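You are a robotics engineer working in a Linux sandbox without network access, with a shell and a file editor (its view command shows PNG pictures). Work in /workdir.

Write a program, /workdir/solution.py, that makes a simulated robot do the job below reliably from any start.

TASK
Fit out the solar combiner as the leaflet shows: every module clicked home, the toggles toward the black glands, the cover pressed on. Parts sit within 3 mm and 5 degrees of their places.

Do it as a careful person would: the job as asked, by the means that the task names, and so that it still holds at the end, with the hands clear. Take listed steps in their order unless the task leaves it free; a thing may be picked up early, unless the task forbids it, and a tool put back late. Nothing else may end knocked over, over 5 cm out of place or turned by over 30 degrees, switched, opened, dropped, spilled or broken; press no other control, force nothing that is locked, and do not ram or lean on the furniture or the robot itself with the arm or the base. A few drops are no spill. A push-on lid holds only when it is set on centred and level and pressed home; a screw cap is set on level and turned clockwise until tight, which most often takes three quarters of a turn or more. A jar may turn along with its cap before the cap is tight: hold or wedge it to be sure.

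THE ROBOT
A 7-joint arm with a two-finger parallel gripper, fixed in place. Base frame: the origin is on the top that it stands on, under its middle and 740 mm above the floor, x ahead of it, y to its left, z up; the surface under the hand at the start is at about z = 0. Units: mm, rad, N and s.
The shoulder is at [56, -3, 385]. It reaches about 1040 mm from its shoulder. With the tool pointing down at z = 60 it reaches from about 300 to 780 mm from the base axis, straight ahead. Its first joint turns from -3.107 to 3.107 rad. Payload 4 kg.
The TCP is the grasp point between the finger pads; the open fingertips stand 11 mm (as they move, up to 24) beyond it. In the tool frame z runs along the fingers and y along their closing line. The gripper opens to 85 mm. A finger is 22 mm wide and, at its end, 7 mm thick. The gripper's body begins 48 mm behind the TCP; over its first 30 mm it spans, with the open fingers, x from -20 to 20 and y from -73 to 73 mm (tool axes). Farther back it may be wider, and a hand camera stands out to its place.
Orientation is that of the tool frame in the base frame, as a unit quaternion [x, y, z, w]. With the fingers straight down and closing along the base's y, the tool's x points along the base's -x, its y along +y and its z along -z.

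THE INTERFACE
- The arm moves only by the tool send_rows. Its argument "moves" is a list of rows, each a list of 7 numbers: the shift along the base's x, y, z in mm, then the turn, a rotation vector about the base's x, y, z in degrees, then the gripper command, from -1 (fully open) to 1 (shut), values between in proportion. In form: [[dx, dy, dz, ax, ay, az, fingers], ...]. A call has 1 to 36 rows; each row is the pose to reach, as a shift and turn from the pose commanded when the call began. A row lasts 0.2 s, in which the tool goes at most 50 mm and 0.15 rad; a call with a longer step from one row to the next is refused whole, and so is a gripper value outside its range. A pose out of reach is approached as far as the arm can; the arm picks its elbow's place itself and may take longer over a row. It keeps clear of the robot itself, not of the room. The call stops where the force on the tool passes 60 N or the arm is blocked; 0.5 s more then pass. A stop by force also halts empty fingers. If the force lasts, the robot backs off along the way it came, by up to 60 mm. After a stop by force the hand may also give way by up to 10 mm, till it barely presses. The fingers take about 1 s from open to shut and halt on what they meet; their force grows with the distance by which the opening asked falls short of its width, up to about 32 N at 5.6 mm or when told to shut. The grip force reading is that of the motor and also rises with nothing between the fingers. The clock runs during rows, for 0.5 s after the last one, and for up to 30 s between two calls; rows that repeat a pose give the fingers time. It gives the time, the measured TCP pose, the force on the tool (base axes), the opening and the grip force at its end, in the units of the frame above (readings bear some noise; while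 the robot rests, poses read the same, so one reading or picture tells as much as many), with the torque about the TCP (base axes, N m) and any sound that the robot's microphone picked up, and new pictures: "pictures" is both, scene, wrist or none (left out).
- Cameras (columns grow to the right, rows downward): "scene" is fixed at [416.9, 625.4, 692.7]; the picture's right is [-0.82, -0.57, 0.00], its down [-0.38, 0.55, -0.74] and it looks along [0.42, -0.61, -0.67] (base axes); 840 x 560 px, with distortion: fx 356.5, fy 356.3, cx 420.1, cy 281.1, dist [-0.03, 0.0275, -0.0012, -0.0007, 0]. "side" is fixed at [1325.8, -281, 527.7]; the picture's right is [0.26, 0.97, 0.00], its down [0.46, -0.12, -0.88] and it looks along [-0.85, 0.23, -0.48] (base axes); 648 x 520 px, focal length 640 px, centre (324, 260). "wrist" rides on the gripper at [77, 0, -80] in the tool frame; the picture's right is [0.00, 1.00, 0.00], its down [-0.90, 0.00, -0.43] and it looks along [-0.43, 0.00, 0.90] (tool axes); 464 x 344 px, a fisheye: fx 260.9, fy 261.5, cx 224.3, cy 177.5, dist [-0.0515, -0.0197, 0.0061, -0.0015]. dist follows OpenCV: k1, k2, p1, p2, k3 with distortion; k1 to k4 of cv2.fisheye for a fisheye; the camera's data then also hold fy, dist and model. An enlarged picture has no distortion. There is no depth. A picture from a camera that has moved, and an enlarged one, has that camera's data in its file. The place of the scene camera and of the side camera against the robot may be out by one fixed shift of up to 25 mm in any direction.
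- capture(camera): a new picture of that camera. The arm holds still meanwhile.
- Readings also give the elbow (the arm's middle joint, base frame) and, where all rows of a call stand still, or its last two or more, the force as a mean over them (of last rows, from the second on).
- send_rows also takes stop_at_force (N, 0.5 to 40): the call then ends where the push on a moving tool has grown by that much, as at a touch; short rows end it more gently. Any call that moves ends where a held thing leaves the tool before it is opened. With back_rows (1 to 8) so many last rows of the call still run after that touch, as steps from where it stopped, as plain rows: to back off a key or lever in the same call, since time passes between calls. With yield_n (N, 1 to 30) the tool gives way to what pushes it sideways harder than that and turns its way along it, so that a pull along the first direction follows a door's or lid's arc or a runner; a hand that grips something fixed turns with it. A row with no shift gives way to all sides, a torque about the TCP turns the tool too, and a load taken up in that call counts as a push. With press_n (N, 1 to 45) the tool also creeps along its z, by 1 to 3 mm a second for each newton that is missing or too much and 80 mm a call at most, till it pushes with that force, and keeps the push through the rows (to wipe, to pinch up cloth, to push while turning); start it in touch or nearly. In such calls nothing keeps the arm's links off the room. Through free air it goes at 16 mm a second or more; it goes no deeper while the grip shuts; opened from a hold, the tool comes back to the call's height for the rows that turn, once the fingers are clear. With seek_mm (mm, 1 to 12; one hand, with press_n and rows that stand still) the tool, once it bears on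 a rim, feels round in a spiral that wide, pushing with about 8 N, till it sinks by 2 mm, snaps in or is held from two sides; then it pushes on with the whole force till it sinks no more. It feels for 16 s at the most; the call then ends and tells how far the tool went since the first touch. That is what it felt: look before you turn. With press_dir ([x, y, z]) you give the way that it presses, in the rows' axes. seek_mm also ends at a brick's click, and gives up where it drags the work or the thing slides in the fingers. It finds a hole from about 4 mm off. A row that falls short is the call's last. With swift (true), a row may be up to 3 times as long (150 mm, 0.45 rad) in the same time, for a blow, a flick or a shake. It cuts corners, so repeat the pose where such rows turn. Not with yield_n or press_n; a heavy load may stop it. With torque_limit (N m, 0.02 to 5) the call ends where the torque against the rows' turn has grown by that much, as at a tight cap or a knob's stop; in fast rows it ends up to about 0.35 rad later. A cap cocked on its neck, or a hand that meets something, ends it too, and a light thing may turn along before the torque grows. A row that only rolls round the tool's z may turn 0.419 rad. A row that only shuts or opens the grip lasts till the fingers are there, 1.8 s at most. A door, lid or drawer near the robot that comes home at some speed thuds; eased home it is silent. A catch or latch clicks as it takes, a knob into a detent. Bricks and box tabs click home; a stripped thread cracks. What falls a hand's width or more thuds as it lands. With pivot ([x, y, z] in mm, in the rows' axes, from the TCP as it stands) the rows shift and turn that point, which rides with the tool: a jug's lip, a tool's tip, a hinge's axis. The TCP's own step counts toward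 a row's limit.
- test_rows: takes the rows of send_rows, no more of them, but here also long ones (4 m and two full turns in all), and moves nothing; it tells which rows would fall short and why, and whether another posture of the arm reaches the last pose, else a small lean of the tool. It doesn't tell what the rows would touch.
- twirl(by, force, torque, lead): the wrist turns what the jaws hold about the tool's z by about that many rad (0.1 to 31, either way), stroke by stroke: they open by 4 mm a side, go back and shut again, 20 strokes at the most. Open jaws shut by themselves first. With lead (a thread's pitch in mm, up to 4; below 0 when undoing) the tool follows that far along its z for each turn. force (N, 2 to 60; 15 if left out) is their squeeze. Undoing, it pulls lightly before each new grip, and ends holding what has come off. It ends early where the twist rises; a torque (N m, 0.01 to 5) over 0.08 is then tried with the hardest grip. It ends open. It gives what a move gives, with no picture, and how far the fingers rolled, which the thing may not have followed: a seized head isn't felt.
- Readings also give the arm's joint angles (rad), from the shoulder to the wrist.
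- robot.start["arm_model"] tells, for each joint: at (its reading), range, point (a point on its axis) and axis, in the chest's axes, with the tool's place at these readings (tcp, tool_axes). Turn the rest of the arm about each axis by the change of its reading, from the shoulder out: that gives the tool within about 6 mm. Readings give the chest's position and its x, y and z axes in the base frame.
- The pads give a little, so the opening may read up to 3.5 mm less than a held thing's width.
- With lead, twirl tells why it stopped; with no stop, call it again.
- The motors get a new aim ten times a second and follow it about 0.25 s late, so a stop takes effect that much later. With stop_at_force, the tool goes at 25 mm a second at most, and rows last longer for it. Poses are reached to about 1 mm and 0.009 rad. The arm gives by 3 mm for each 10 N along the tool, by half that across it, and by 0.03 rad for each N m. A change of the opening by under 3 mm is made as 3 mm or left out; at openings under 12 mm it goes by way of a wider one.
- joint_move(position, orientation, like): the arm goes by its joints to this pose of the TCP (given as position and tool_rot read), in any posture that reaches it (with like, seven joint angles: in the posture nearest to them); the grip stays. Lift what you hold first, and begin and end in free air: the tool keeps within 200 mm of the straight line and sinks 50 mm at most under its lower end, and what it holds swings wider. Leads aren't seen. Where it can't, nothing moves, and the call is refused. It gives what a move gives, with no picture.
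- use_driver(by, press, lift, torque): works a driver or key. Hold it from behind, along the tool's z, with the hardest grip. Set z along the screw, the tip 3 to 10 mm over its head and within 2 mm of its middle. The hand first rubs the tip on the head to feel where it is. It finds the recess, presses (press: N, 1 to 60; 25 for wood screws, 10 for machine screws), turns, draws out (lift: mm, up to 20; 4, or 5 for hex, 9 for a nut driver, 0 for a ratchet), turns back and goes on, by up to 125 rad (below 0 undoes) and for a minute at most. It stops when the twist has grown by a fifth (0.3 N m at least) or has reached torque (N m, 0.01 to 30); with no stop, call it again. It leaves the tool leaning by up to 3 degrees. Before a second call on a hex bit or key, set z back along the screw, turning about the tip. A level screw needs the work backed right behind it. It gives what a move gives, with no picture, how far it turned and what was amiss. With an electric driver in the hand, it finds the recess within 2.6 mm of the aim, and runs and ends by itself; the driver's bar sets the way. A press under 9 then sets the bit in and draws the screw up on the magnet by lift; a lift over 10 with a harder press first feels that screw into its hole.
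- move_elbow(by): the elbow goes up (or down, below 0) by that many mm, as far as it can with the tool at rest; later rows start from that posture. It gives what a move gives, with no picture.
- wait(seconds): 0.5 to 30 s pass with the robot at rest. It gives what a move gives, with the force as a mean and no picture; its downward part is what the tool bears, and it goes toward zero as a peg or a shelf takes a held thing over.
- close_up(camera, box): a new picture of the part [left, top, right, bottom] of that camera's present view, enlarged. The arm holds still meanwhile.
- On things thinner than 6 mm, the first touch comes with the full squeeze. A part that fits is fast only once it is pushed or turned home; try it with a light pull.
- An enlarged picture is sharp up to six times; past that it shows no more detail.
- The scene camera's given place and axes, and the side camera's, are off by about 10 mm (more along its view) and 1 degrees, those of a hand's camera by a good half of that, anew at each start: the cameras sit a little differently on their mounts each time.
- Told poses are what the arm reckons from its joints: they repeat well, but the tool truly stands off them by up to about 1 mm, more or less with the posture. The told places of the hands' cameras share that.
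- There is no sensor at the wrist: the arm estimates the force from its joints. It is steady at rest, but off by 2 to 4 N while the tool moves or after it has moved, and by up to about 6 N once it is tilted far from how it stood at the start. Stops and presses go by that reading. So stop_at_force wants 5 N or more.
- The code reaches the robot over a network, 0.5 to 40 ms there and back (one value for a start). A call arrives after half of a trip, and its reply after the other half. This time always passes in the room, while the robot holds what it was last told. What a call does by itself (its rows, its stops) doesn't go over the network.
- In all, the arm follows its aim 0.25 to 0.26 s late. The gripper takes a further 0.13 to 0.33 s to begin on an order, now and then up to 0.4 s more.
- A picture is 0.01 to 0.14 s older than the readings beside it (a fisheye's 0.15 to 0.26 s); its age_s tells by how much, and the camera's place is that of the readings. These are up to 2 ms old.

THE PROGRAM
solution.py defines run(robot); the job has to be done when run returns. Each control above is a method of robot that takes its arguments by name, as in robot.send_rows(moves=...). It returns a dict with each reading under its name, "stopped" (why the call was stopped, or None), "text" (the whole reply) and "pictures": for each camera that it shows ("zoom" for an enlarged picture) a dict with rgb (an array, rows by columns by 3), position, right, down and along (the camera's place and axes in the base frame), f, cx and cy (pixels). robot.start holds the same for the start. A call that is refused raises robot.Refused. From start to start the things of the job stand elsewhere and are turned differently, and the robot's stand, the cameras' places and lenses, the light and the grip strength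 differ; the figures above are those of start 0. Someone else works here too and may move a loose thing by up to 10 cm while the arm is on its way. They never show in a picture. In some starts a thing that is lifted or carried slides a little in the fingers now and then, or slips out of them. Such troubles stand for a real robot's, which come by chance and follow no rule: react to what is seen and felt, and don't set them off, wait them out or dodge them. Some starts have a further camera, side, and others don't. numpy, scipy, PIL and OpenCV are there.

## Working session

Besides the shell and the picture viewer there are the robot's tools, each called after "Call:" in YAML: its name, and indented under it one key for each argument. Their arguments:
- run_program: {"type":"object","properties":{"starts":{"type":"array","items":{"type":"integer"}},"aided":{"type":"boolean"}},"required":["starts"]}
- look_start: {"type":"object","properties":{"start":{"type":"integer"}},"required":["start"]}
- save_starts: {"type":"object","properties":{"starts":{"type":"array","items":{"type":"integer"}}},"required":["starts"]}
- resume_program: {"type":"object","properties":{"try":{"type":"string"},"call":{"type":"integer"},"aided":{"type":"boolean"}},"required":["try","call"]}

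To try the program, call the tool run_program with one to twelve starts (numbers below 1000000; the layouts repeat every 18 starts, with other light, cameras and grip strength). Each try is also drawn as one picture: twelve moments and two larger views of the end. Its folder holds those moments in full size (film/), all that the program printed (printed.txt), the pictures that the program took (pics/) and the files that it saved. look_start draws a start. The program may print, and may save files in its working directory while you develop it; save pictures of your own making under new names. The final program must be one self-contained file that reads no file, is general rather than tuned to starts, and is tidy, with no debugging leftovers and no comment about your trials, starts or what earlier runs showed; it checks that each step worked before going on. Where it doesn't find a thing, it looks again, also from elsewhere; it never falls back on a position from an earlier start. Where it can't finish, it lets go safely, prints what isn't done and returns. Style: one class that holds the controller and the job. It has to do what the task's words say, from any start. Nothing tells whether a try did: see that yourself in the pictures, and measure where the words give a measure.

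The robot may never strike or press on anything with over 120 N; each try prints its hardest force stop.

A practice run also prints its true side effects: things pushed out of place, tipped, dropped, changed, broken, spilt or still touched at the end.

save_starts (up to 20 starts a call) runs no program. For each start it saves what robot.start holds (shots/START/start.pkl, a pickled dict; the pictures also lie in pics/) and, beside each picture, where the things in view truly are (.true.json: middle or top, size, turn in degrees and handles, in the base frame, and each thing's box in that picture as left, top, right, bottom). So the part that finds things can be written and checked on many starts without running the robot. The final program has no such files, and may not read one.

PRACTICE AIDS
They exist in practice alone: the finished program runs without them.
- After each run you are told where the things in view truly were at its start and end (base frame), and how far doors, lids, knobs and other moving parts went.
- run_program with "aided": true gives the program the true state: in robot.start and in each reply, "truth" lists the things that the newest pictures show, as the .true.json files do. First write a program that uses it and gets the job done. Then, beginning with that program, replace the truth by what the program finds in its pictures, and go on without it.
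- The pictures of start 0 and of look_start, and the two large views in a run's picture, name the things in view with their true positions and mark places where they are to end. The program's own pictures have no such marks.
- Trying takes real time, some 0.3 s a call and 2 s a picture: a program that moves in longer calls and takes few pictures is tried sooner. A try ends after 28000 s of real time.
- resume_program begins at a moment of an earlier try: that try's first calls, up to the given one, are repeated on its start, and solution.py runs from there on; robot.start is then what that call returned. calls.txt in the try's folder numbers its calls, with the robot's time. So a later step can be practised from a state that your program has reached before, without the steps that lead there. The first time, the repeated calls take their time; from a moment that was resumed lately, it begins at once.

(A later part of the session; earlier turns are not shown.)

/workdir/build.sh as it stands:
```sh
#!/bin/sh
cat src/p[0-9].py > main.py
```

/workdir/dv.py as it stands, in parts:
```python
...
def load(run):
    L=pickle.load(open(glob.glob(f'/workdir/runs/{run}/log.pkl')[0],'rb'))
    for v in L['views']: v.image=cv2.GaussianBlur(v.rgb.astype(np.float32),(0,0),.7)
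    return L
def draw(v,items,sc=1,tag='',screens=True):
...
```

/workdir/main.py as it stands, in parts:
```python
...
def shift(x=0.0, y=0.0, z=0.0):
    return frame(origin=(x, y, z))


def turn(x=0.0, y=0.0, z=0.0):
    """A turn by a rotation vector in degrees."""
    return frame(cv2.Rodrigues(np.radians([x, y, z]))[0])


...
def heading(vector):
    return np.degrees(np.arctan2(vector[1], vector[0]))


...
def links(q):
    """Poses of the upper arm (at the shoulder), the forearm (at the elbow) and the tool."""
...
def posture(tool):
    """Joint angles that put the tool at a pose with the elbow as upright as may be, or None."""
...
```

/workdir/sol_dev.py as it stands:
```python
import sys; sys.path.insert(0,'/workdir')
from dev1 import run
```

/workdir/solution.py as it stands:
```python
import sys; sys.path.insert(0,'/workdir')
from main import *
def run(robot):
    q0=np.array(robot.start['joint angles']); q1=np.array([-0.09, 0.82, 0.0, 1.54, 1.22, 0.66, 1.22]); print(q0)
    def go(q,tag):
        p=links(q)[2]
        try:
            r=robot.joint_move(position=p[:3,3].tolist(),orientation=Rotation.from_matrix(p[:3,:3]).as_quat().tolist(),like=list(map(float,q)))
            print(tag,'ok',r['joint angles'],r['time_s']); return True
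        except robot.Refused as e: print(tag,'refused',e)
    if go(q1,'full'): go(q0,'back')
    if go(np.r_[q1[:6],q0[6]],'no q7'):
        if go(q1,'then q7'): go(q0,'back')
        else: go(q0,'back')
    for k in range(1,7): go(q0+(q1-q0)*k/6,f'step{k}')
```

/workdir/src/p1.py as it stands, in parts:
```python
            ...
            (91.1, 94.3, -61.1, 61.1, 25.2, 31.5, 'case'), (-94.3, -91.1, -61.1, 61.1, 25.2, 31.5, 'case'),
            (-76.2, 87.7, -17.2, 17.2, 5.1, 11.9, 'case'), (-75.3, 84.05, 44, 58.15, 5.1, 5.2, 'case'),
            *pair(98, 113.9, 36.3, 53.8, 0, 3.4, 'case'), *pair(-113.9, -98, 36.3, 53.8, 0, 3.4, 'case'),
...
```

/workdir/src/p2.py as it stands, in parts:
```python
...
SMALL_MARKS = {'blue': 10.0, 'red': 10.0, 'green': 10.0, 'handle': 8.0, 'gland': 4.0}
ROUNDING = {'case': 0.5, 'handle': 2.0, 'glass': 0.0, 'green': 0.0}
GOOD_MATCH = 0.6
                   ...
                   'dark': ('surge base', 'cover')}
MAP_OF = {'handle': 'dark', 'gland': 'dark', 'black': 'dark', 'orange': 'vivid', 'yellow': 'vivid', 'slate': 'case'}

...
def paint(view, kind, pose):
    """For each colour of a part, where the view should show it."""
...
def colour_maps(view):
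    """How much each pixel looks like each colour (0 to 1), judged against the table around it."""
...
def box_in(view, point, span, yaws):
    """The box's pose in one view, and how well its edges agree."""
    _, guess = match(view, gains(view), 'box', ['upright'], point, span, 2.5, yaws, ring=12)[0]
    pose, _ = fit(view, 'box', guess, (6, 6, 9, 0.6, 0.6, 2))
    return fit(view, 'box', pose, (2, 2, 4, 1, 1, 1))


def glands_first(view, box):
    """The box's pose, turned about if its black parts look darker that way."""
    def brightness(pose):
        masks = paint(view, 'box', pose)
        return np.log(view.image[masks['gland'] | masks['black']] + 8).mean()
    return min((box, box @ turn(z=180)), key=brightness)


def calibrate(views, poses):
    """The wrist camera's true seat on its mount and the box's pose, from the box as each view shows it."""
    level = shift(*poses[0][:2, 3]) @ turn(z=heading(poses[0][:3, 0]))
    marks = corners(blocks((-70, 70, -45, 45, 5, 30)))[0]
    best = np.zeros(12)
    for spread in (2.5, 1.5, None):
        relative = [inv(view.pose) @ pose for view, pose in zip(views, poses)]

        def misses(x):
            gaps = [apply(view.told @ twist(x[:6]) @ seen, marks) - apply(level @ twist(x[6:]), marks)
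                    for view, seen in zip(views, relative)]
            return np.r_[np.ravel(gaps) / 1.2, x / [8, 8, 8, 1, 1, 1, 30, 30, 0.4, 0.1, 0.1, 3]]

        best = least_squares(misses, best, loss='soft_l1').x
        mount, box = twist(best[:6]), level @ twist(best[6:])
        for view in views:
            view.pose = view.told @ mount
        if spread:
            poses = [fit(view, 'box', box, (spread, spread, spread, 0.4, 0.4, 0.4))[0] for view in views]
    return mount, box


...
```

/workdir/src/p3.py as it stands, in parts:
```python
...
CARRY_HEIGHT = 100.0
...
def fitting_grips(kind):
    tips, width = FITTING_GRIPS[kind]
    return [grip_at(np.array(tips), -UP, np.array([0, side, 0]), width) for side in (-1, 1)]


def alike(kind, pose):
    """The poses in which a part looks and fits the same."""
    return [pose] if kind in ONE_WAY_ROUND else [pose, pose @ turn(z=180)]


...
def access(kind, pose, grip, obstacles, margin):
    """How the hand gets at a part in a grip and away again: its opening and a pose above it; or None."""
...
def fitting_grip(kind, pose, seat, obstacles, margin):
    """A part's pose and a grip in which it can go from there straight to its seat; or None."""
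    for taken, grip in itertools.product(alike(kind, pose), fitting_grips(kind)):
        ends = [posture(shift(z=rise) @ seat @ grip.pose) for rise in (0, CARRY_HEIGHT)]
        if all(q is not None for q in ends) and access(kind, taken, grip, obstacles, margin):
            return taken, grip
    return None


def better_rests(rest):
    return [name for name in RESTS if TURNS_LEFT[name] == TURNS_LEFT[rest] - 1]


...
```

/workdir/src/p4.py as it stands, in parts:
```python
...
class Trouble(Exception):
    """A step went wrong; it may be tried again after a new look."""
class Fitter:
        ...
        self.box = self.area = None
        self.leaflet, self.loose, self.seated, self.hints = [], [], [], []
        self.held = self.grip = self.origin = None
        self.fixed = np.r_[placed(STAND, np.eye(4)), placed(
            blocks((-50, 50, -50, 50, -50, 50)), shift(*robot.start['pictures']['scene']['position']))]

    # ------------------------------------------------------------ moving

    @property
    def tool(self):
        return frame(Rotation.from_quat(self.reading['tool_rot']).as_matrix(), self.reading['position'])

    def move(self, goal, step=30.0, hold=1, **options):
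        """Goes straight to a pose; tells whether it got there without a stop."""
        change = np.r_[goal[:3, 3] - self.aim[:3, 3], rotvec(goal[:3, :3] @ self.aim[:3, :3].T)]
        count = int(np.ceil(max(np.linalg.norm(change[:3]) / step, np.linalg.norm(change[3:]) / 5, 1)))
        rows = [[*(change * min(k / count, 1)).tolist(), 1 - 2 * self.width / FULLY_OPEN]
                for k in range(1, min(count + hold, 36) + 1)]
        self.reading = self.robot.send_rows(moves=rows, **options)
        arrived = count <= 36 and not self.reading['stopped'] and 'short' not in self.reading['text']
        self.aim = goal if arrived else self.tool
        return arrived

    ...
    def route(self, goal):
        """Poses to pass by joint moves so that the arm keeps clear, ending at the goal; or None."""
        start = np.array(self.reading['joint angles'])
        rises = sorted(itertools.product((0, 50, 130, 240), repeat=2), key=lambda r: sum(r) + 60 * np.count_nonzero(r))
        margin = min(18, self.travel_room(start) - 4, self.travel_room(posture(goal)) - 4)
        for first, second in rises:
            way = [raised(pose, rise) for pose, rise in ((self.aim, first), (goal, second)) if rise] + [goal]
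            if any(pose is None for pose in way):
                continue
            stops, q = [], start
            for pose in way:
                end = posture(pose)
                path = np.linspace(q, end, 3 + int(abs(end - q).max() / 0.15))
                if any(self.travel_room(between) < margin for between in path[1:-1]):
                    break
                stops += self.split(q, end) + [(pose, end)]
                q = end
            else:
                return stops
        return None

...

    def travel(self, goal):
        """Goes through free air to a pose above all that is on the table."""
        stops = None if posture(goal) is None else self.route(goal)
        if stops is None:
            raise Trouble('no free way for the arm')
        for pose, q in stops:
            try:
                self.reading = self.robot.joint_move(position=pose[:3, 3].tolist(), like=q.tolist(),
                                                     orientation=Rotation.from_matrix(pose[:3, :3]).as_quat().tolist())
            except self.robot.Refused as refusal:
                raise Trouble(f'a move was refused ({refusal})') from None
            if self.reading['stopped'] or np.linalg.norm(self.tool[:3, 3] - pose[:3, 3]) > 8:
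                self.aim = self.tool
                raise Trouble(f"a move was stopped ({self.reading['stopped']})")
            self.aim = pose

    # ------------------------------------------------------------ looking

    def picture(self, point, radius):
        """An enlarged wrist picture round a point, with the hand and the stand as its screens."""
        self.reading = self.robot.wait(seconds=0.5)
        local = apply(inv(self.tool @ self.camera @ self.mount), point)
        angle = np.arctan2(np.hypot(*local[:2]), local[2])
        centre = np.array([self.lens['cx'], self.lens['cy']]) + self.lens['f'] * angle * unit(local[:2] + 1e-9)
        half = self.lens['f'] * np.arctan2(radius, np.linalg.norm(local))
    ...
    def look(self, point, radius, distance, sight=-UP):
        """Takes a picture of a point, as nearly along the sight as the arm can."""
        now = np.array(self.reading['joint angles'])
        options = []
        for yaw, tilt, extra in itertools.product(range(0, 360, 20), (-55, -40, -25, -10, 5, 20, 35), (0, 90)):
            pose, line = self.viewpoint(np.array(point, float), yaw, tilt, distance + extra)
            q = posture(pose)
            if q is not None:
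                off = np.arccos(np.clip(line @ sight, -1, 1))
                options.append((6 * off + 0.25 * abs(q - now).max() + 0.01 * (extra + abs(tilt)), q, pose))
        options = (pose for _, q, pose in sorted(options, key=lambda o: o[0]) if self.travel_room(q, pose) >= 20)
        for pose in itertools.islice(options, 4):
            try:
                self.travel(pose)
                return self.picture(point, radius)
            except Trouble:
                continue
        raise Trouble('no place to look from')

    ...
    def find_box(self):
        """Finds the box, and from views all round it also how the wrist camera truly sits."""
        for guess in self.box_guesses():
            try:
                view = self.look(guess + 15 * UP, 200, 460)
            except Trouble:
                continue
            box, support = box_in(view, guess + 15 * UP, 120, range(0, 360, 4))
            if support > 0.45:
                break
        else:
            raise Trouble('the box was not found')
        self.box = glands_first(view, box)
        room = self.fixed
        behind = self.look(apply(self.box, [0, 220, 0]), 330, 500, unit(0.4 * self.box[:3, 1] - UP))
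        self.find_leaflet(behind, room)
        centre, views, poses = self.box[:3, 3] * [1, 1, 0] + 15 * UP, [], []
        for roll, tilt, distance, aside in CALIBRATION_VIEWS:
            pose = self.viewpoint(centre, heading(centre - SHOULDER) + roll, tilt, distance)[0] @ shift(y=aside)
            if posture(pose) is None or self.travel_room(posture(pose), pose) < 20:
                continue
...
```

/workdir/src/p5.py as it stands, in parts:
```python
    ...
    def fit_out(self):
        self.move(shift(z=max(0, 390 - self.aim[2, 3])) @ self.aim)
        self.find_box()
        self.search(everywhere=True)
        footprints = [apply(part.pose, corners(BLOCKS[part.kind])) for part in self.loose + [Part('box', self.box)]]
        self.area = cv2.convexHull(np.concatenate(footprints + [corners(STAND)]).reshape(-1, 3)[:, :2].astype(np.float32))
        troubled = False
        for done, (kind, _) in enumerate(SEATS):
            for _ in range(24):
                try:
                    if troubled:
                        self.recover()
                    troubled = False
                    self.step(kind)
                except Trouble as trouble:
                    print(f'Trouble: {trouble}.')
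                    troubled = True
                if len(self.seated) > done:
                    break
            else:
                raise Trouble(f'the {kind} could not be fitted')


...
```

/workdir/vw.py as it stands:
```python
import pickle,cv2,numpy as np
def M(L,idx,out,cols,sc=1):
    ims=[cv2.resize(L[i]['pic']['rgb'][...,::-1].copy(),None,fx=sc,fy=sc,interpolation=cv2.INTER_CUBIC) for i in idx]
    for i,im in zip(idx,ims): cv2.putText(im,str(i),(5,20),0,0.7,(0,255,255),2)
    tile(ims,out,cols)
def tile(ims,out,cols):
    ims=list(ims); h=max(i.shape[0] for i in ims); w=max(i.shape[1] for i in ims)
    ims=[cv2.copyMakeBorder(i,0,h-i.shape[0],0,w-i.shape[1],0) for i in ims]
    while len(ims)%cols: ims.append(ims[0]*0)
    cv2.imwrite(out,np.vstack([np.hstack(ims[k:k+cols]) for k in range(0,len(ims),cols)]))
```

```bash
cd /workdir && cp sol_dev.py solution.py && python3 - <<'E'
s=open('/workdir/src/p4.py').read()
a=s.index("    def travel(self"); b=s.index("    # ------------------------------------------------------------ looking")
s=s[:a]+'''    def leg(self, pose, q, halvings=3):
        """One joint move, or two shorter ones where the robot finds no way."""
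        try:
            self.reading = self.robot.joint_move(position=pose[:3, 3].tolist(), like=q.tolist(),
                                                 orientation=Rotation.from_matrix(pose[:3, :3]).as_quat().tolist())
        except self.robot.Refused as refusal:
            if not halvings:
                raise Trouble(f'a move was refused ({refusal})') from None
            half = (self.joints + q) / 2
            self.leg(links(half)[2], half, halvings - 1)
            return self.leg(pose, q, halvings - 1)
        if self.reading['stopped'] or np.linalg.norm(self.tool[:3, 3] - pose[:3, 3]) > 8:
            self.aim = self.tool
            raise Trouble(f"a move was stopped ({self.reading['stopped']})")
        self.aim = pose

    def travel(self, goal):
        """Goes through free air to a pose above all that is on the table."""
        stops = None if posture(goal) is None else self.route(goal)
        if stops is None:
            raise Trouble('no free way for the arm')
        for pose, q in stops:
            self.leg(pose, q)

'''+s[b:]
s=s.replace("np.array(self.reading['joint angles'])","self.joints")
s=s.replace('''    def move(self, goal''','''    @property
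    def joints(self):
        return np.array(self.reading['joint angles'])

    def move(self, goal''')
open('/workdir/src/p4.py','w').write(s)
s=open('/workdir/src/p5.py').read()
s=s.replace("np.array(self.reading['joint angles'])","self.joints").replace("for _ in range(24):","for _ in range(14):")
open('/workdir/src/p5.py','w').write(s)
s=open('/workdir/src/p3.py').read()
a=s.index("    for taken, grip in itertools.product(alike"); b=s.index("def better_rests")
s=s[:a]+'''    options = []
    for taken, grip in itertools.product(alike(kind, pose), fitting_grips(kind)):
        ends = [posture(place @ grip.pose) for place in (taken, seat, shift(z=CARRY_HEIGHT) @ seat)]
        if all(q is not None for q in ends) and abs(ends[1] - ends[2]).max() < 1.0:
            options.append((abs(ends[0] - ends[1]).max(), taken, grip))
    for _, taken, grip in sorted(options, key=lambda option: option[0]):
        if access(kind, taken, grip, obstacles, margin):
            return taken, grip
    return None


'''+s[b:]
open('/workdir/src/p3.py','w').write(s)
E
./build.sh
cat > lg.sh <<'E'
#!/bin/sh
# short log of a run
grep -v '    ~' runs/$1/out.txt | grep -v 'hold \[ *-\?0\.[0-9]* *-\?0\.[0-9]* *-\?0\.[0-9]* .*\] 0\.[6-9]' | sed 's/; the commanded pose.*//' | cut -c1-${2:-140}
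E
chmod +x lg.sh
```

```text
(no output)
```

Call:
run_program:
  starts: [0,1,2,4]
  aided: true

```text
start 0: the program ran to its end; ended at 1535 s after 1148 calls; force stops 0; side effects: cb breaker0 is still touched; picture: runs/020_start0/film.png
truly, at the start (base frame, mm): string breaker middle [694.0, -57.0, 36.0], turned 139.0 degrees; string breaker middle [767.0, -79.0, 36.0], turned 155.0 degrees; string breaker middle [683.0, -270.0, 36.0], turned 119.0 degrees; string breaker middle [841.0, -169.0, 36.0], turned 112.0 degrees; main isolator middle [723.0, -346.0, 18.0], turned -42.0 degrees; surge base middle [574.0, -226.0, 18.0], turned 77.0 degrees; surge cartridge middle [443.0, -109.0, 9.0], turned -140.0 degrees; surge cartridge middle [357.0, 91.0, 9.0], turned -54.0 degrees; end stop middle [297.0, 149.0, 5.0], turned -161.0 degrees; clear cover middle [496.0, 224.0, 39.0], turned -110.0 degrees; leaflet middle [315.0, -278.0, 133.0], turned 127.0 degrees
truly, at the end (base frame, mm): string breaker middle [470.0, 19.0, 60.0], turned -45.0 degrees; string breaker middle [664.0, 104.0, 36.0], turned -30.0 degrees; string breaker middle [683.0, -270.0, 36.0], turned 119.0 degrees; string breaker middle [841.0, -169.0, 36.0], turned 112.0 degrees; main isolator middle [723.0, -346.0, 18.0], turned -42.0 degrees; surge base middle [574.0, -226.0, 18.0], turned 77.0 degrees; surge cartridge middle [443.0, -109.0, 9.0], turned -140.0 degrees; surge cartridge middle [357.0, 91.0, 9.0], turned -54.0 degrees; end stop middle [297.0, 149.0, 5.0], turned -161.0 degrees; clear cover middle [496.0, 224.0, 39.0], turned -110.0 degrees; leaflet middle [244.0, -317.0, 133.0], turned 129.0 degrees
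Trouble('the breaker could not be fitted') seated 0 picks 9 troubles 15 cpu 93 wall 554

start 1: the program ran to its end; ended at 1724 s after 1201 calls; force stops 0; side effects: cb cart1 is still touched; picture: runs/020_start1/film.png
truly, at the start (base frame, mm): string breaker middle [649.0, 80.0, 36.0], turned -176.0 degrees; string breaker middle [672.0, 177.0, 36.0], turned 149.0 degrees; string breaker middle [660.0, 278.0, 36.0], turned 163.0 degrees; string breaker middle [731.0, 63.0, 36.0], turned -148.0 degrees; main isolator middle [388.0, 280.0, 18.0], turned 104.0 degrees; surge base middle [520.0, 10.0, 18.0], turned 65.0 degrees; surge cartridge middle [135.0, 269.0, 9.0], turned -139.0 degrees; surge cartridge middle [511.0, 288.0, 9.0], turned -160.0 degrees; end stop middle [432.0, 26.0, 5.0], turned 41.0 degrees; clear cover middle [270.0, 29.0, 39.0], turned -159.0 degrees
truly, at the end (base frame, mm): string breaker middle [493.0, 145.0, 43.0], turned 180.0 degrees; string breaker middle [529.0, 145.0, 43.0], turned 180.0 degrees; string breaker middle [511.0, 145.0, 43.0], turned 180.0 degrees; string breaker middle [547.0, 145.0, 43.0], turned 180.0 degrees; main isolator middle [466.0, 145.0, 43.0], turned 180.0 degrees; surge base middle [430.0, 145.0, 30.0], turned 180.0 degrees; surge cartridge middle [135.0, 269.0, 9.0], turned -139.0 degrees; surge cartridge middle [432.0, 146.0, 86.0], turned -180.0 degrees; end stop middle [432.0, 26.0, 5.0], turned 41.0 degrees; clear cover middle [270.0, 29.0, 39.0], turned -159.0 degrees; leaflet middle [552.0, -189.0, 133.0], turned 179.0 degrees
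Trouble('the cartridge could not be fitted') seated 6 picks 23 troubles 14 cpu 50 wall 569

start 2: the program ran to its end; ended at 1045 s after 540 calls; force stops 0; side effects: none; picture: runs/020_start2/film.png
truly, at the start (base frame, mm): string breaker middle [578.0, 314.0, 36.0], turned -134.0 degrees; string breaker middle [658.0, 317.0, 36.0], turned -129.0 degrees; string breaker middle [708.0, 381.0, 36.0], turned -162.0 degrees; string breaker middle [573.0, 416.0, 36.0], turned -127.0 degrees; main isolator middle [555.0, 131.0, 18.0], turned 100.0 degrees; surge base middle [564.0, 517.0, 18.0], turned -130.0 degrees; surge cartridge middle [400.0, 477.0, 9.0], turned 106.0 degrees; surge cartridge middle [303.0, 268.0, 9.0], turned 161.0 degrees; end stop middle [394.0, 361.0, 5.0], turned -48.0 degrees; clear cover middle [321.0, -30.0, 39.0], turned -150.0 degrees; leaflet middle [626.0, -89.0, 133.0], turned -142.0 degrees
truly, at the end (base frame, mm): string breaker middle [471.0, 252.0, 43.0], turned -135.0 degrees; string breaker middle [496.0, 277.0, 43.0], turned -135.0 degrees; string breaker middle [458.0, 239.0, 43.0], turned -135.0 degrees; string breaker middle [484.0, 265.0, 43.0], turned -135.0 degrees; main isolator middle [439.0, 220.0, 43.0], turned -135.0 degrees; surge base middle [414.0, 195.0, 30.0], turned -135.0 degrees; surge cartridge middle [400.0, 477.0, 9.0], turned 106.0 degrees; surge cartridge middle [303.0, 268.0, 9.0], turned 161.0 degrees; end stop middle [394.0, 361.0, 5.0], turned -48.0 degrees; clear cover middle [321.0, -30.0, 39.0], turned -150.0 degrees
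Trouble('the cartridge could not be fitted') seated 6 picks 19 troubles 10 cpu 60 wall 318

start 4: the program ran to its end; ended at 1532 s after 1008 calls; force stops 0; side effects: cb stop is still touched; picture: runs/020_start4/film.png
truly, at the start (base frame, mm): string breaker middle [671.0, -144.0, 36.0], turned 130.0 degrees; string breaker middle [627.0, -257.0, 36.0], turned 124.0 degrees; string breaker middle [734.0, -149.0, 36.0], turned 132.0 degrees; string breaker middle [738.0, -383.0, 36.0], turned 165.0 degrees; main isolator middle [547.0, -365.0, 18.0], turned 63.0 degrees; surge base middle [830.0, -234.0, 18.0], turned 12.0 degrees; surge cartridge middle [530.0, -19.0, 9.0], turned -103.0 degrees; surge cartridge middle [425.0, -264.0, 9.0], turned 162.0 degrees; end stop middle [440.0, 71.0, 5.0], turned 163.0 degrees; clear cover middle [285.0, -66.0, 39.0], turned 100.0 degrees
truly, at the end (base frame, mm): string breaker middle [547.0, -201.0, 43.0], turned 135.0 degrees; string breaker middle [535.0, -188.0, 43.0], turned 135.0 degrees; string breaker middle [560.0, -213.0, 43.0], turned 135.0 degrees; string breaker middle [522.0, -175.0, 43.0], turned 135.0 degrees; main isolator middle [503.0, -156.0, 43.0], turned 135.0 degrees; surge base middle [477.0, -131.0, 30.0], turned 135.0 degrees; surge cartridge middle [483.0, -137.0, 51.0], turned 135.0 degrees; surge cartridge middle [470.0, -123.0, 51.0], turned 135.0 degrees; end stop middle [664.0, -35.0, 115.0], turned 103.0 degrees; clear cover middle [285.0, -66.0, 39.0], turned 100.0 degrees
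Trouble('the end stop could not be fitted') seated 8 picks 22 troubles 19 cpu 45 wall 494
```

```bash
cd /workdir; head -42 runs/020_start0/out.txt | sed 's/; the commanded pose.*//' | cut -c1-150
```

```text
[38 50s]   note - + cartr:le(356,91)0.69 end s:le(297,148)0.80
[41 65s]   note - + cover:up(496,223)0.77
[44 69s]   note - cartr:le(356,91)0.82 + cartr:le(356,92)0.81
[47 74s]   note - + cartr:le(442,-109)0.87 surge:le(306,-157)0.66
[50 85s]   note - surge:le(306,-157)0.66 + isola:le(721,-347)0.94* break:up(682,-271)0.93* surge:le(573,-227)0.83
[53 96s]   note - + break:up(766,-79)1.00* break:up(694,-58)1.04*
[56 106s]   note - + break:up(841,-170)1.11*
[56 106s] PICK break:up(694,-58)1.03* w 45 tilt 0
[70 128s]   hold [ 0.2  0.1  0.  -0.   0.1 -0. ] 0.82 open 44.8
[70 128s] push_home
[73 138s]   hold [-0.4  0.2  0.3 -0.   0.4  0. ] 0.81 open 44.8
[76 143s]   hold [-0.1 -0.2 -0.3 -0.1  0.1 -0. ] 0.75 open 44.8
[78 145s]     ~ [ 0.  -0.2  5.5 -0.3 -0.1 -0.1] F [ 0.4 -2.3 -0.8] M [ 0.3 -0.1  0.1]  
[79 147s]     ~ [ 0.4  0.1  0.3 -0.3 -0.1 -0.1] F [-0.1 -2.3  1. ] M [ 0.1 -0.1  0.1] stopped in row 7: the force on the tool changed by 
[80 148s]     ~ [ 0.3  0.3  0.3 -0.1 -0.1 -0.1] F [ 0.5 -1.9  4.9] M [ 0.1 -0.1  0.1]  
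[81 149s]     ~ [ 0.4  0.2  0.3 -0.1 -0.1 -0.1] F [ 0.1 -1.6 11. ] M [-0.   0.   0.1]  
[82 150s]     ~ [ 0.4  0.1  0.2 -0.3 -0.1 -0.1] F [-0.2 -2.3 15.5] M [-0.   0.1  0.1]  
[83 151s]     ~ [ 0.5  0.3  0.2 -0.1 -0.1 -0.1] F [ 0.5 -2.2 19.2] M [-0.   0.1  0.1]  
[84 153s]     ~ [ 0.8  0.5  0.   0.  -0.2 -0.1] F [ 0.  -3.1 23.4] M [-0.   0.   0.1]  
[85 154s]     ~ [ 1.1  0.6 -0.5  0.3 -0.5 -0.2] F [ 0.2 -3.  26.5] M [ 0.1 -0.   0.1]  
[86 155s]     ~ [ 0.6  0.2 -0.5  0.2 -0.4 -0.2] F [-1.3 -1.6  0.9] M [-0.  -0.2  0.1]  
[87 156s]     ~ [ 0.6  0.4  2.4  0.3 -0.5 -0.1] F [-1.1 -1.3 -1. ] M [-0.  -0.3 -0.1]  
[88 157s]     ~ [ 0.5  0.1 -0.2  0.4 -0.4 -0.2] F [-0.6 -1.1 -0.7] M [ 0.1 -0.1 -0. ]  
[92 160s]   hold [-0.4  0.3  0.  -0.1  0.2  0. ] 0.8 open 44.8
[94 162s]     ~ [-1.1  0.1  5.6  0.3  0.3 -0.1] F [-0.9  0.5 -2. ] M [-0.2 -0.2  0. ]  
[95 164s]     ~ [-1.2  0.3 -0.   0.3  0.3 -0.1] F [-1.1 -1.3 -0.9] M [ 0.1 -0.3  0.2] stopped in row 7: the force on the tool changed by 
[96 165s]     ~ [-1.2  0.3 -0.1  0.4  0.  -0.1] F [-0.6 -1.1  2.6] M [ 0.1 -0.4  0.2]  
[97 166s]     ~ [-1.3  0.3 -0.1  0.4  0.  -0.1] F [-1.3 -0.7  8.9] M [ 0.  -0.4  0.2]  
[98 167s]     ~ [-1.3  0.3 -0.1  0.5 -0.1  0. ] F [-1.8 -0.2 13.1] M [-0.  -0.4  0.2]  
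[99 168s]     ~ [-1.2  0.4 -0.2  0.4 -0.2 -0.1] F [-1.  -1.3 17.4] M [-0.1 -0.4  0.1]  
[100 169s]     ~ [-1.2  0.7 -0.5  0.7 -0.3  0. ] F [-1.3  0.6 21. ] M [ 0.1 -0.3  0.1]  
[101 170s]     ~ [-1.1  0.9 -1.1  0.7 -0.6  0. ] F [-0.1 -0.7 24.5] M [ 0.1 -0.4  0.1]  
[102 171s]     ~ [-2.   0.8 -1.1  0.8 -0.5  0. ] F [-2.1 -1.3 -1.4] M [ 0.2 -0.3  0.1]  
[103 173s]     ~ [-1.4  1.8  1.9  0.6 -0.7  0. ] F [-1.8 -2.3 -2.2] M [ 0.2 -0.4 -0. ]  
[104 174s]     ~ [-2.7  0.9 -0.9  0.7 -0.6  0. ] F [-2.4 -2.1 -0.2] M [ 0.2 -0.4  0. ]  
[108 177s]   hold [-0.4 -0.2  0.2 -0.   0.2 -0. ] 0.71 open 45.1
[110 179s]     ~ [ 0.1  0.6  5.5 -0.3 -0.3  0. ] F [-0.6 -2.2 -2.7] M [ 0.2 -0.2  0.1]  
[111 181s]     ~ [-0.2  0.5 -0.5 -0.3 -0.3  0. ] F [-0.5 -1.9 -0.3] M [ 0.1 -0.1  0.1] stopped in row 7: the force on the tool changed by 
[112 182s]     ~ [-0.1  0.4 -0.6 -0.1 -0.4  0. ] F [-0.9 -2.1  3.8] M [ 0.2 -0.1  0.1]  
[113 183s]     ~ [-0.2  0.5 -0.6  0.  -0.4 -0. ] F [-0.7 -3.5 10.7] M [ 0.2 -0.   0.1]  
[114 184s]     ~ [-0.3  0.4 -1.   0.2 -0.5 -0.1] F [ 0.1 -3.5 14.2] M [ 0.3 -0.   0.1]  
[115 185s]     ~ [-0.2  0.5 -1.1  0.3 -0.5  0. ] F [-0.4 -2.4 18.4] M [0.2 0.  0.1]  
```

```bash
cd /workdir && python3 - <<'E'
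from dv import *
L=load('020_start0'); last=None
for v in L['views']:
    for t in v.truth or []:
        if t['name']=='leaflet' and t['centre']!=last: print(v.n,t['centre'],t['yaw'],v.tool[:3,3].round()); last=t['centre']
v=L['views'][0]; v.pose=v.told
b,_=box_in(v,np.array([518,-41,15.]),120,range(0,360,4)); print(heading(b[:3,0]))
for p in (b,b@turn(z=180)):
    m=paint(v,'box',p); print({k:(int(m[k].sum()),np.log(v.image[m[k]]+8).mean().round(2)) for k in ('gland','black')})
tile([draw(v,[('box',b)]),draw(L['views'][1],[]),draw(L['views'][5],[('box',L['box'])])],'v/a.png',3)
E
```

```text
11 [315.0, -278.0, 133.0] 127.0 [530. -23. 203.]
162 [303.0, -289.0, 133.0] 125.0 [ 384. -283.  177.]
166 [258.0, -313.0, 133.0] 125.0 [ 385. -282.   87.]
172 [255.0, -314.0, 133.0] 126.0 [ 388. -282.  177.]
185 [254.0, -314.0, 133.0] 126.0 [ 384. -282.  176.]
198 [252.0, -315.0, 133.0] 127.0 [ 385. -282.  176.]
211 [249.0, -316.0, 133.0] 128.0 [ 384. -282.  176.]
224 [246.0, -317.0, 133.0] 128.0 [ 387. -282.  176.]
236 [245.0, -317.0, 133.0] 129.0 [ 384. -281.  112.]
584 [244.0, -317.0, 133.0] 129.0 [ 385. -285.  114.]
134.9496075122896
{'gland': (1461, np.float32(4.46)), 'black': (605, np.float32(4.33))}
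{'gland': (1784, np.float32(4.12)), 'black': (709, np.float32(4.86))}
```

View /workdir/v/a.png

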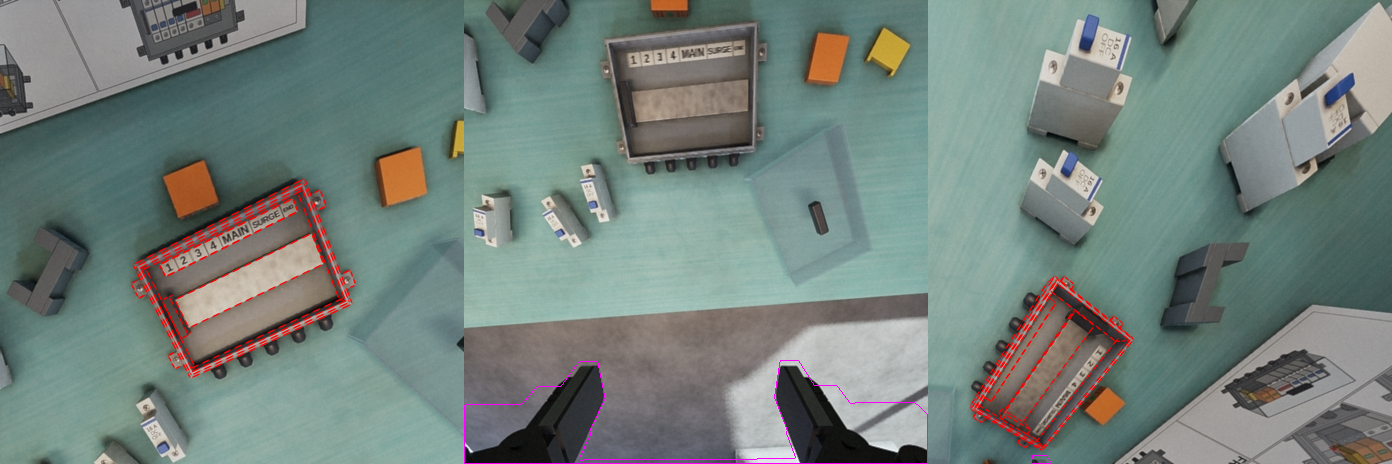

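```bash
cd /workdir && python3 - <<'E'
s=open('/workdir/src/p2.py').read()
a=s.index("def glands_first("); b=s.index("def calibrate(")
s=s[:a]+'''def right_way_round(view, box):
    """How much better the pose fits than its half turn, by the label strip, the black stop and the glands."""
    def rating(pose):
        masks = paint(view, 'box', pose)
        label, stop = (np.log(view.image[masks[name]] + 8).mean() for name in ('label', 'black'))
        return label - stop - colour_maps(view)['table'][masks['gland']].mean()
    return rating(box) - rating(box @ turn(z=180))


'''+s[b:]
s=s.replace("'slate': 'case'}","'slate': 'case',\n          'label': 'case'}")
open('/workdir/src/p2.py','w').write(s)
s=open('/workdir/src/p1.py').read()
s=s.replace("(-75.3, 84.05, 44, 58.15, 5.1, 5.2, 'case')","(-75.3, 84.05, 44, 58.15, 5.1, 5.2, 'label')")
open('/workdir/src/p1.py','w').write(s)
s=open('/workdir/src/p4.py').read()
s=s.replace("""            if support > 0.45:
                break
""","""            if support > 0.45 and abs(right_way_round(view, box)) > 0.3:
                break
""").replace("self.box = glands_first(view, box)","self.box = box @ turn(z=0 if right_way_round(view, box) > 0 else 180)")
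open('/workdir/src/p4.py','w').write(s)
s=open('/workdir/src/p2.py').read()
s=s.replace("ROUNDING = {'case': 0.5,","ROUNDING = {'case': 0.5, 'label': 0.5,")
open('/workdir/src/p2.py','w').write(s)
E
./build.sh; python3 - <<'E'
from dv import *
for r in [f'012_start{s}' for s in (0,3,6,7,9,10,13,16,22,23,24,19)]+['018_start8','020_start1','020_start2','020_start4']:
    L=load(r); print(r,np.array([right_way_round(v,L['box']) for v in [L['views'][0]]+L['views'][2:8]]))
E
./lg.sh 020_start1 | sed -n '/SEATED surge/,$p' | head -14; sed -n '/SEATED surge/,$p' runs/020_start1/out.txt | sed -n '/push_home/,$p' | head -24 | cut -c1-130
```

```text
012_start0 [0.83 1.27 1.47 1.71 0.62 0.95 0.72]
012_start3 [0.91 0.48 0.61 1.68 1.67 1.34 1.3 ]
012_start6 [1.11 0.95 0.88 1.46 1.63 1.15 1.4 ]
012_start7 [0.82 1.4  1.81 1.81 0.71 0.91 0.69]
012_start9 [1.35 1.34 1.64 1.31 0.31 0.81 0.62]
012_start10 [1.17 0.8  0.63 1.3  1.67 1.63 1.26]
012_start13 [1.25 1.49 1.85 1.74 0.65 0.91 0.7 ]
012_start16 [1.56 1.03 0.77 1.63 1.67 1.72 1.24]
012_start22 [1.38 1.54 1.79 1.8  0.89 1.   0.6 ]
012_start23 [1.12 1.31 1.66 1.59 0.82 1.   0.84]
012_start24 [0.53 0.48 0.55 1.55 1.23 0.5  0.42]
012_start19 [1.44 1.74 1.73 1.57 0.93 1.09 0.78]
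018_start8 [1.41 1.7  1.84 1.82 0.94 1.16 1.11]
020_start1 [1.03 1.76 1.73 1.69 0.72 0.75 0.73]
020_start2 [1.24 1.95 1.66 1.29 1.14 0.91 1.09]
020_start4 [1.2  1.76 1.85 1.78 0.94 1.19 0.71]
[346 586s] SEATED surge base
[346 586s] inspect cartr:le(135,269)0.95
[349 590s]   note - + cartr:le(135,269)0.82
[352 600s]   note - + cartr:le(136,269)0.96*
[352 600s] PICK cartr:le(136,269)0.96* w 45 tilt 45
[360 618s]   note - cartr:le(135,269)0.92* + cartr:le(135,269)0.88
Trouble: the cartridge is not where it was.
[364 625s] PICK cartr:le(511,287)0.93* w 45 tilt 30
[369 638s]   note - cartr:le(135,269)0.88 +
[379 656s] put_down upright
[383 666s]   hold [-0.3  0.3 -1.7 -0.  -0.   0.1] 0.83 open 44.8
REFUSED joint_move it found no way there; nothing moved {'position': [87.83, 308.39, 257.44], 'like': [1.61, 0.3, 0.0, 2.07, 0.17, 0.9, -2.4
REFUSED joint_move it found no way there; nothing moved {'position': [87.83, 308.39, 257.44], 'like': [1.61, 0.3, 0.0, 2.07, 0.17, 0.9, -2.4
REFUSED joint_move it found no way there; nothing moved {'position': [87.83, 308.39, 257.44], 'like': [1.61, 0.3, 0.0, 2.07, 0.17, 0.9, -2.4
[414 725s] push_home
[417 729s]   hold [0.1 0.1 0.1 0.  0.2 0. ] 0.84 open 44.8
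[420 734s]   hold [-0.   0.2 -0.2  0.  -0.2  0.1] 0.87 open 44.8
[422 736s]     ~ [ 1.1  0.1  6.7  0.1 -0.4  0.1] F [3.7 0.6 1.1] M [ 0.   0.2 -0.1]  
[423 738s]     ~ [ 0.  -0.1  5.7 -0.  -0.2 -0. ] F [ 1.3  2.2 -0.1] M [-0.2  0.3  0. ] stopped in row 4: the force on the tool cha
[424 739s]     ~ [ 0.  -0.1  6.6 -0.   0.2 -0. ] F [ 1.3  0.5 -3.6] M [-0.   0.4 -0.1]  
[427 741s]   hold [-0.   0.   0.1  0.   0.1  0. ] 0.83 open 44.8
[429 744s]     ~ [ 1.  -0.2  6.2  0.1  0.1  0.1] F [3.7 0.5 2.2] M [ 0.1  0.  -0.1]  
[430 746s]     ~ [-0.7  0.2  5.6  0.1  0.3 -0. ] F [ 2.8  1.1 -0.2] M [-0.   0.4 -0.1] stopped in row 4: the force on the tool cha
[434 749s]   hold [ 0.1 -0.1 -0.   0.   0.1  0. ] 0.83 open 44.8
[436 752s]     ~ [ 0.9 -0.1  6.3 -0.  -0.2  0. ] F [ 4.  -1.8 -0.6] M [ 0.2  0.4 -0.1]  
[437 753s]     ~ [ 0.3 -0.   5.5 -0.1 -0.   0. ] F [ 2.9  0.4 -1.1] M [ 0.1  0.5 -0. ] stopped in row 4: the force on the tool cha
[441 757s]   hold [-0.   0.   0.2  0.  -0.1 -0. ] 0.88 open 44.8
[443 760s]     ~ [ 0.5 -0.   7.   0.  -0.2  0. ] F [3.7 0.  2. ] M [0.1 0.3 0.1]  
[444 761s]     ~ [-0.9 -0.3  5.6  0.  -0.1  0. ] F [ 1.9  0.  -0.5] M [0.1 0.3 0.1] stopped in row 5: the force on the tool change
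[445 762s]     ~ [-0.3 -0.1  6.9  0.2  0.  -0.1] F [-0.3  2.  -3.6] M [0.2 0.4 0.1]  
[448 765s]   hold [ 0.1  0.1  0.1 -0.   0.  -0. ] 0.84 open 44.8
[450 767s]     ~ [ 1.5  0.1  6.  -0.  -0.1 -0. ] F [ 1.2  0.4 -0.1] M [0.2 0.5 0. ]  
[451 769s]     ~ [ 1.2 -0.3  6.2 -0.  -0.1 -0. ] F [-0.  1.  2.] M [0.1 0.2 0.1] stopped in row 4: the force on the tool changed b
[452 770s]     ~ [ 1.3  0.   7.  -0.  -0.1 -0. ] F [-0.   0.8 -0.1] M [0.1 0.3 0. ]  
Trouble: the cartridge did not click home.
[458 777s]   hold [-0.3 -0.  -0.1  0.   0.  -0. ] 0.87 open 44.8
[458 777s] put_down upright
[461 780s]   hold [-0.3 -0.1 -1.   0.  -0.1 -0. ] 0.91 open 44.8
```

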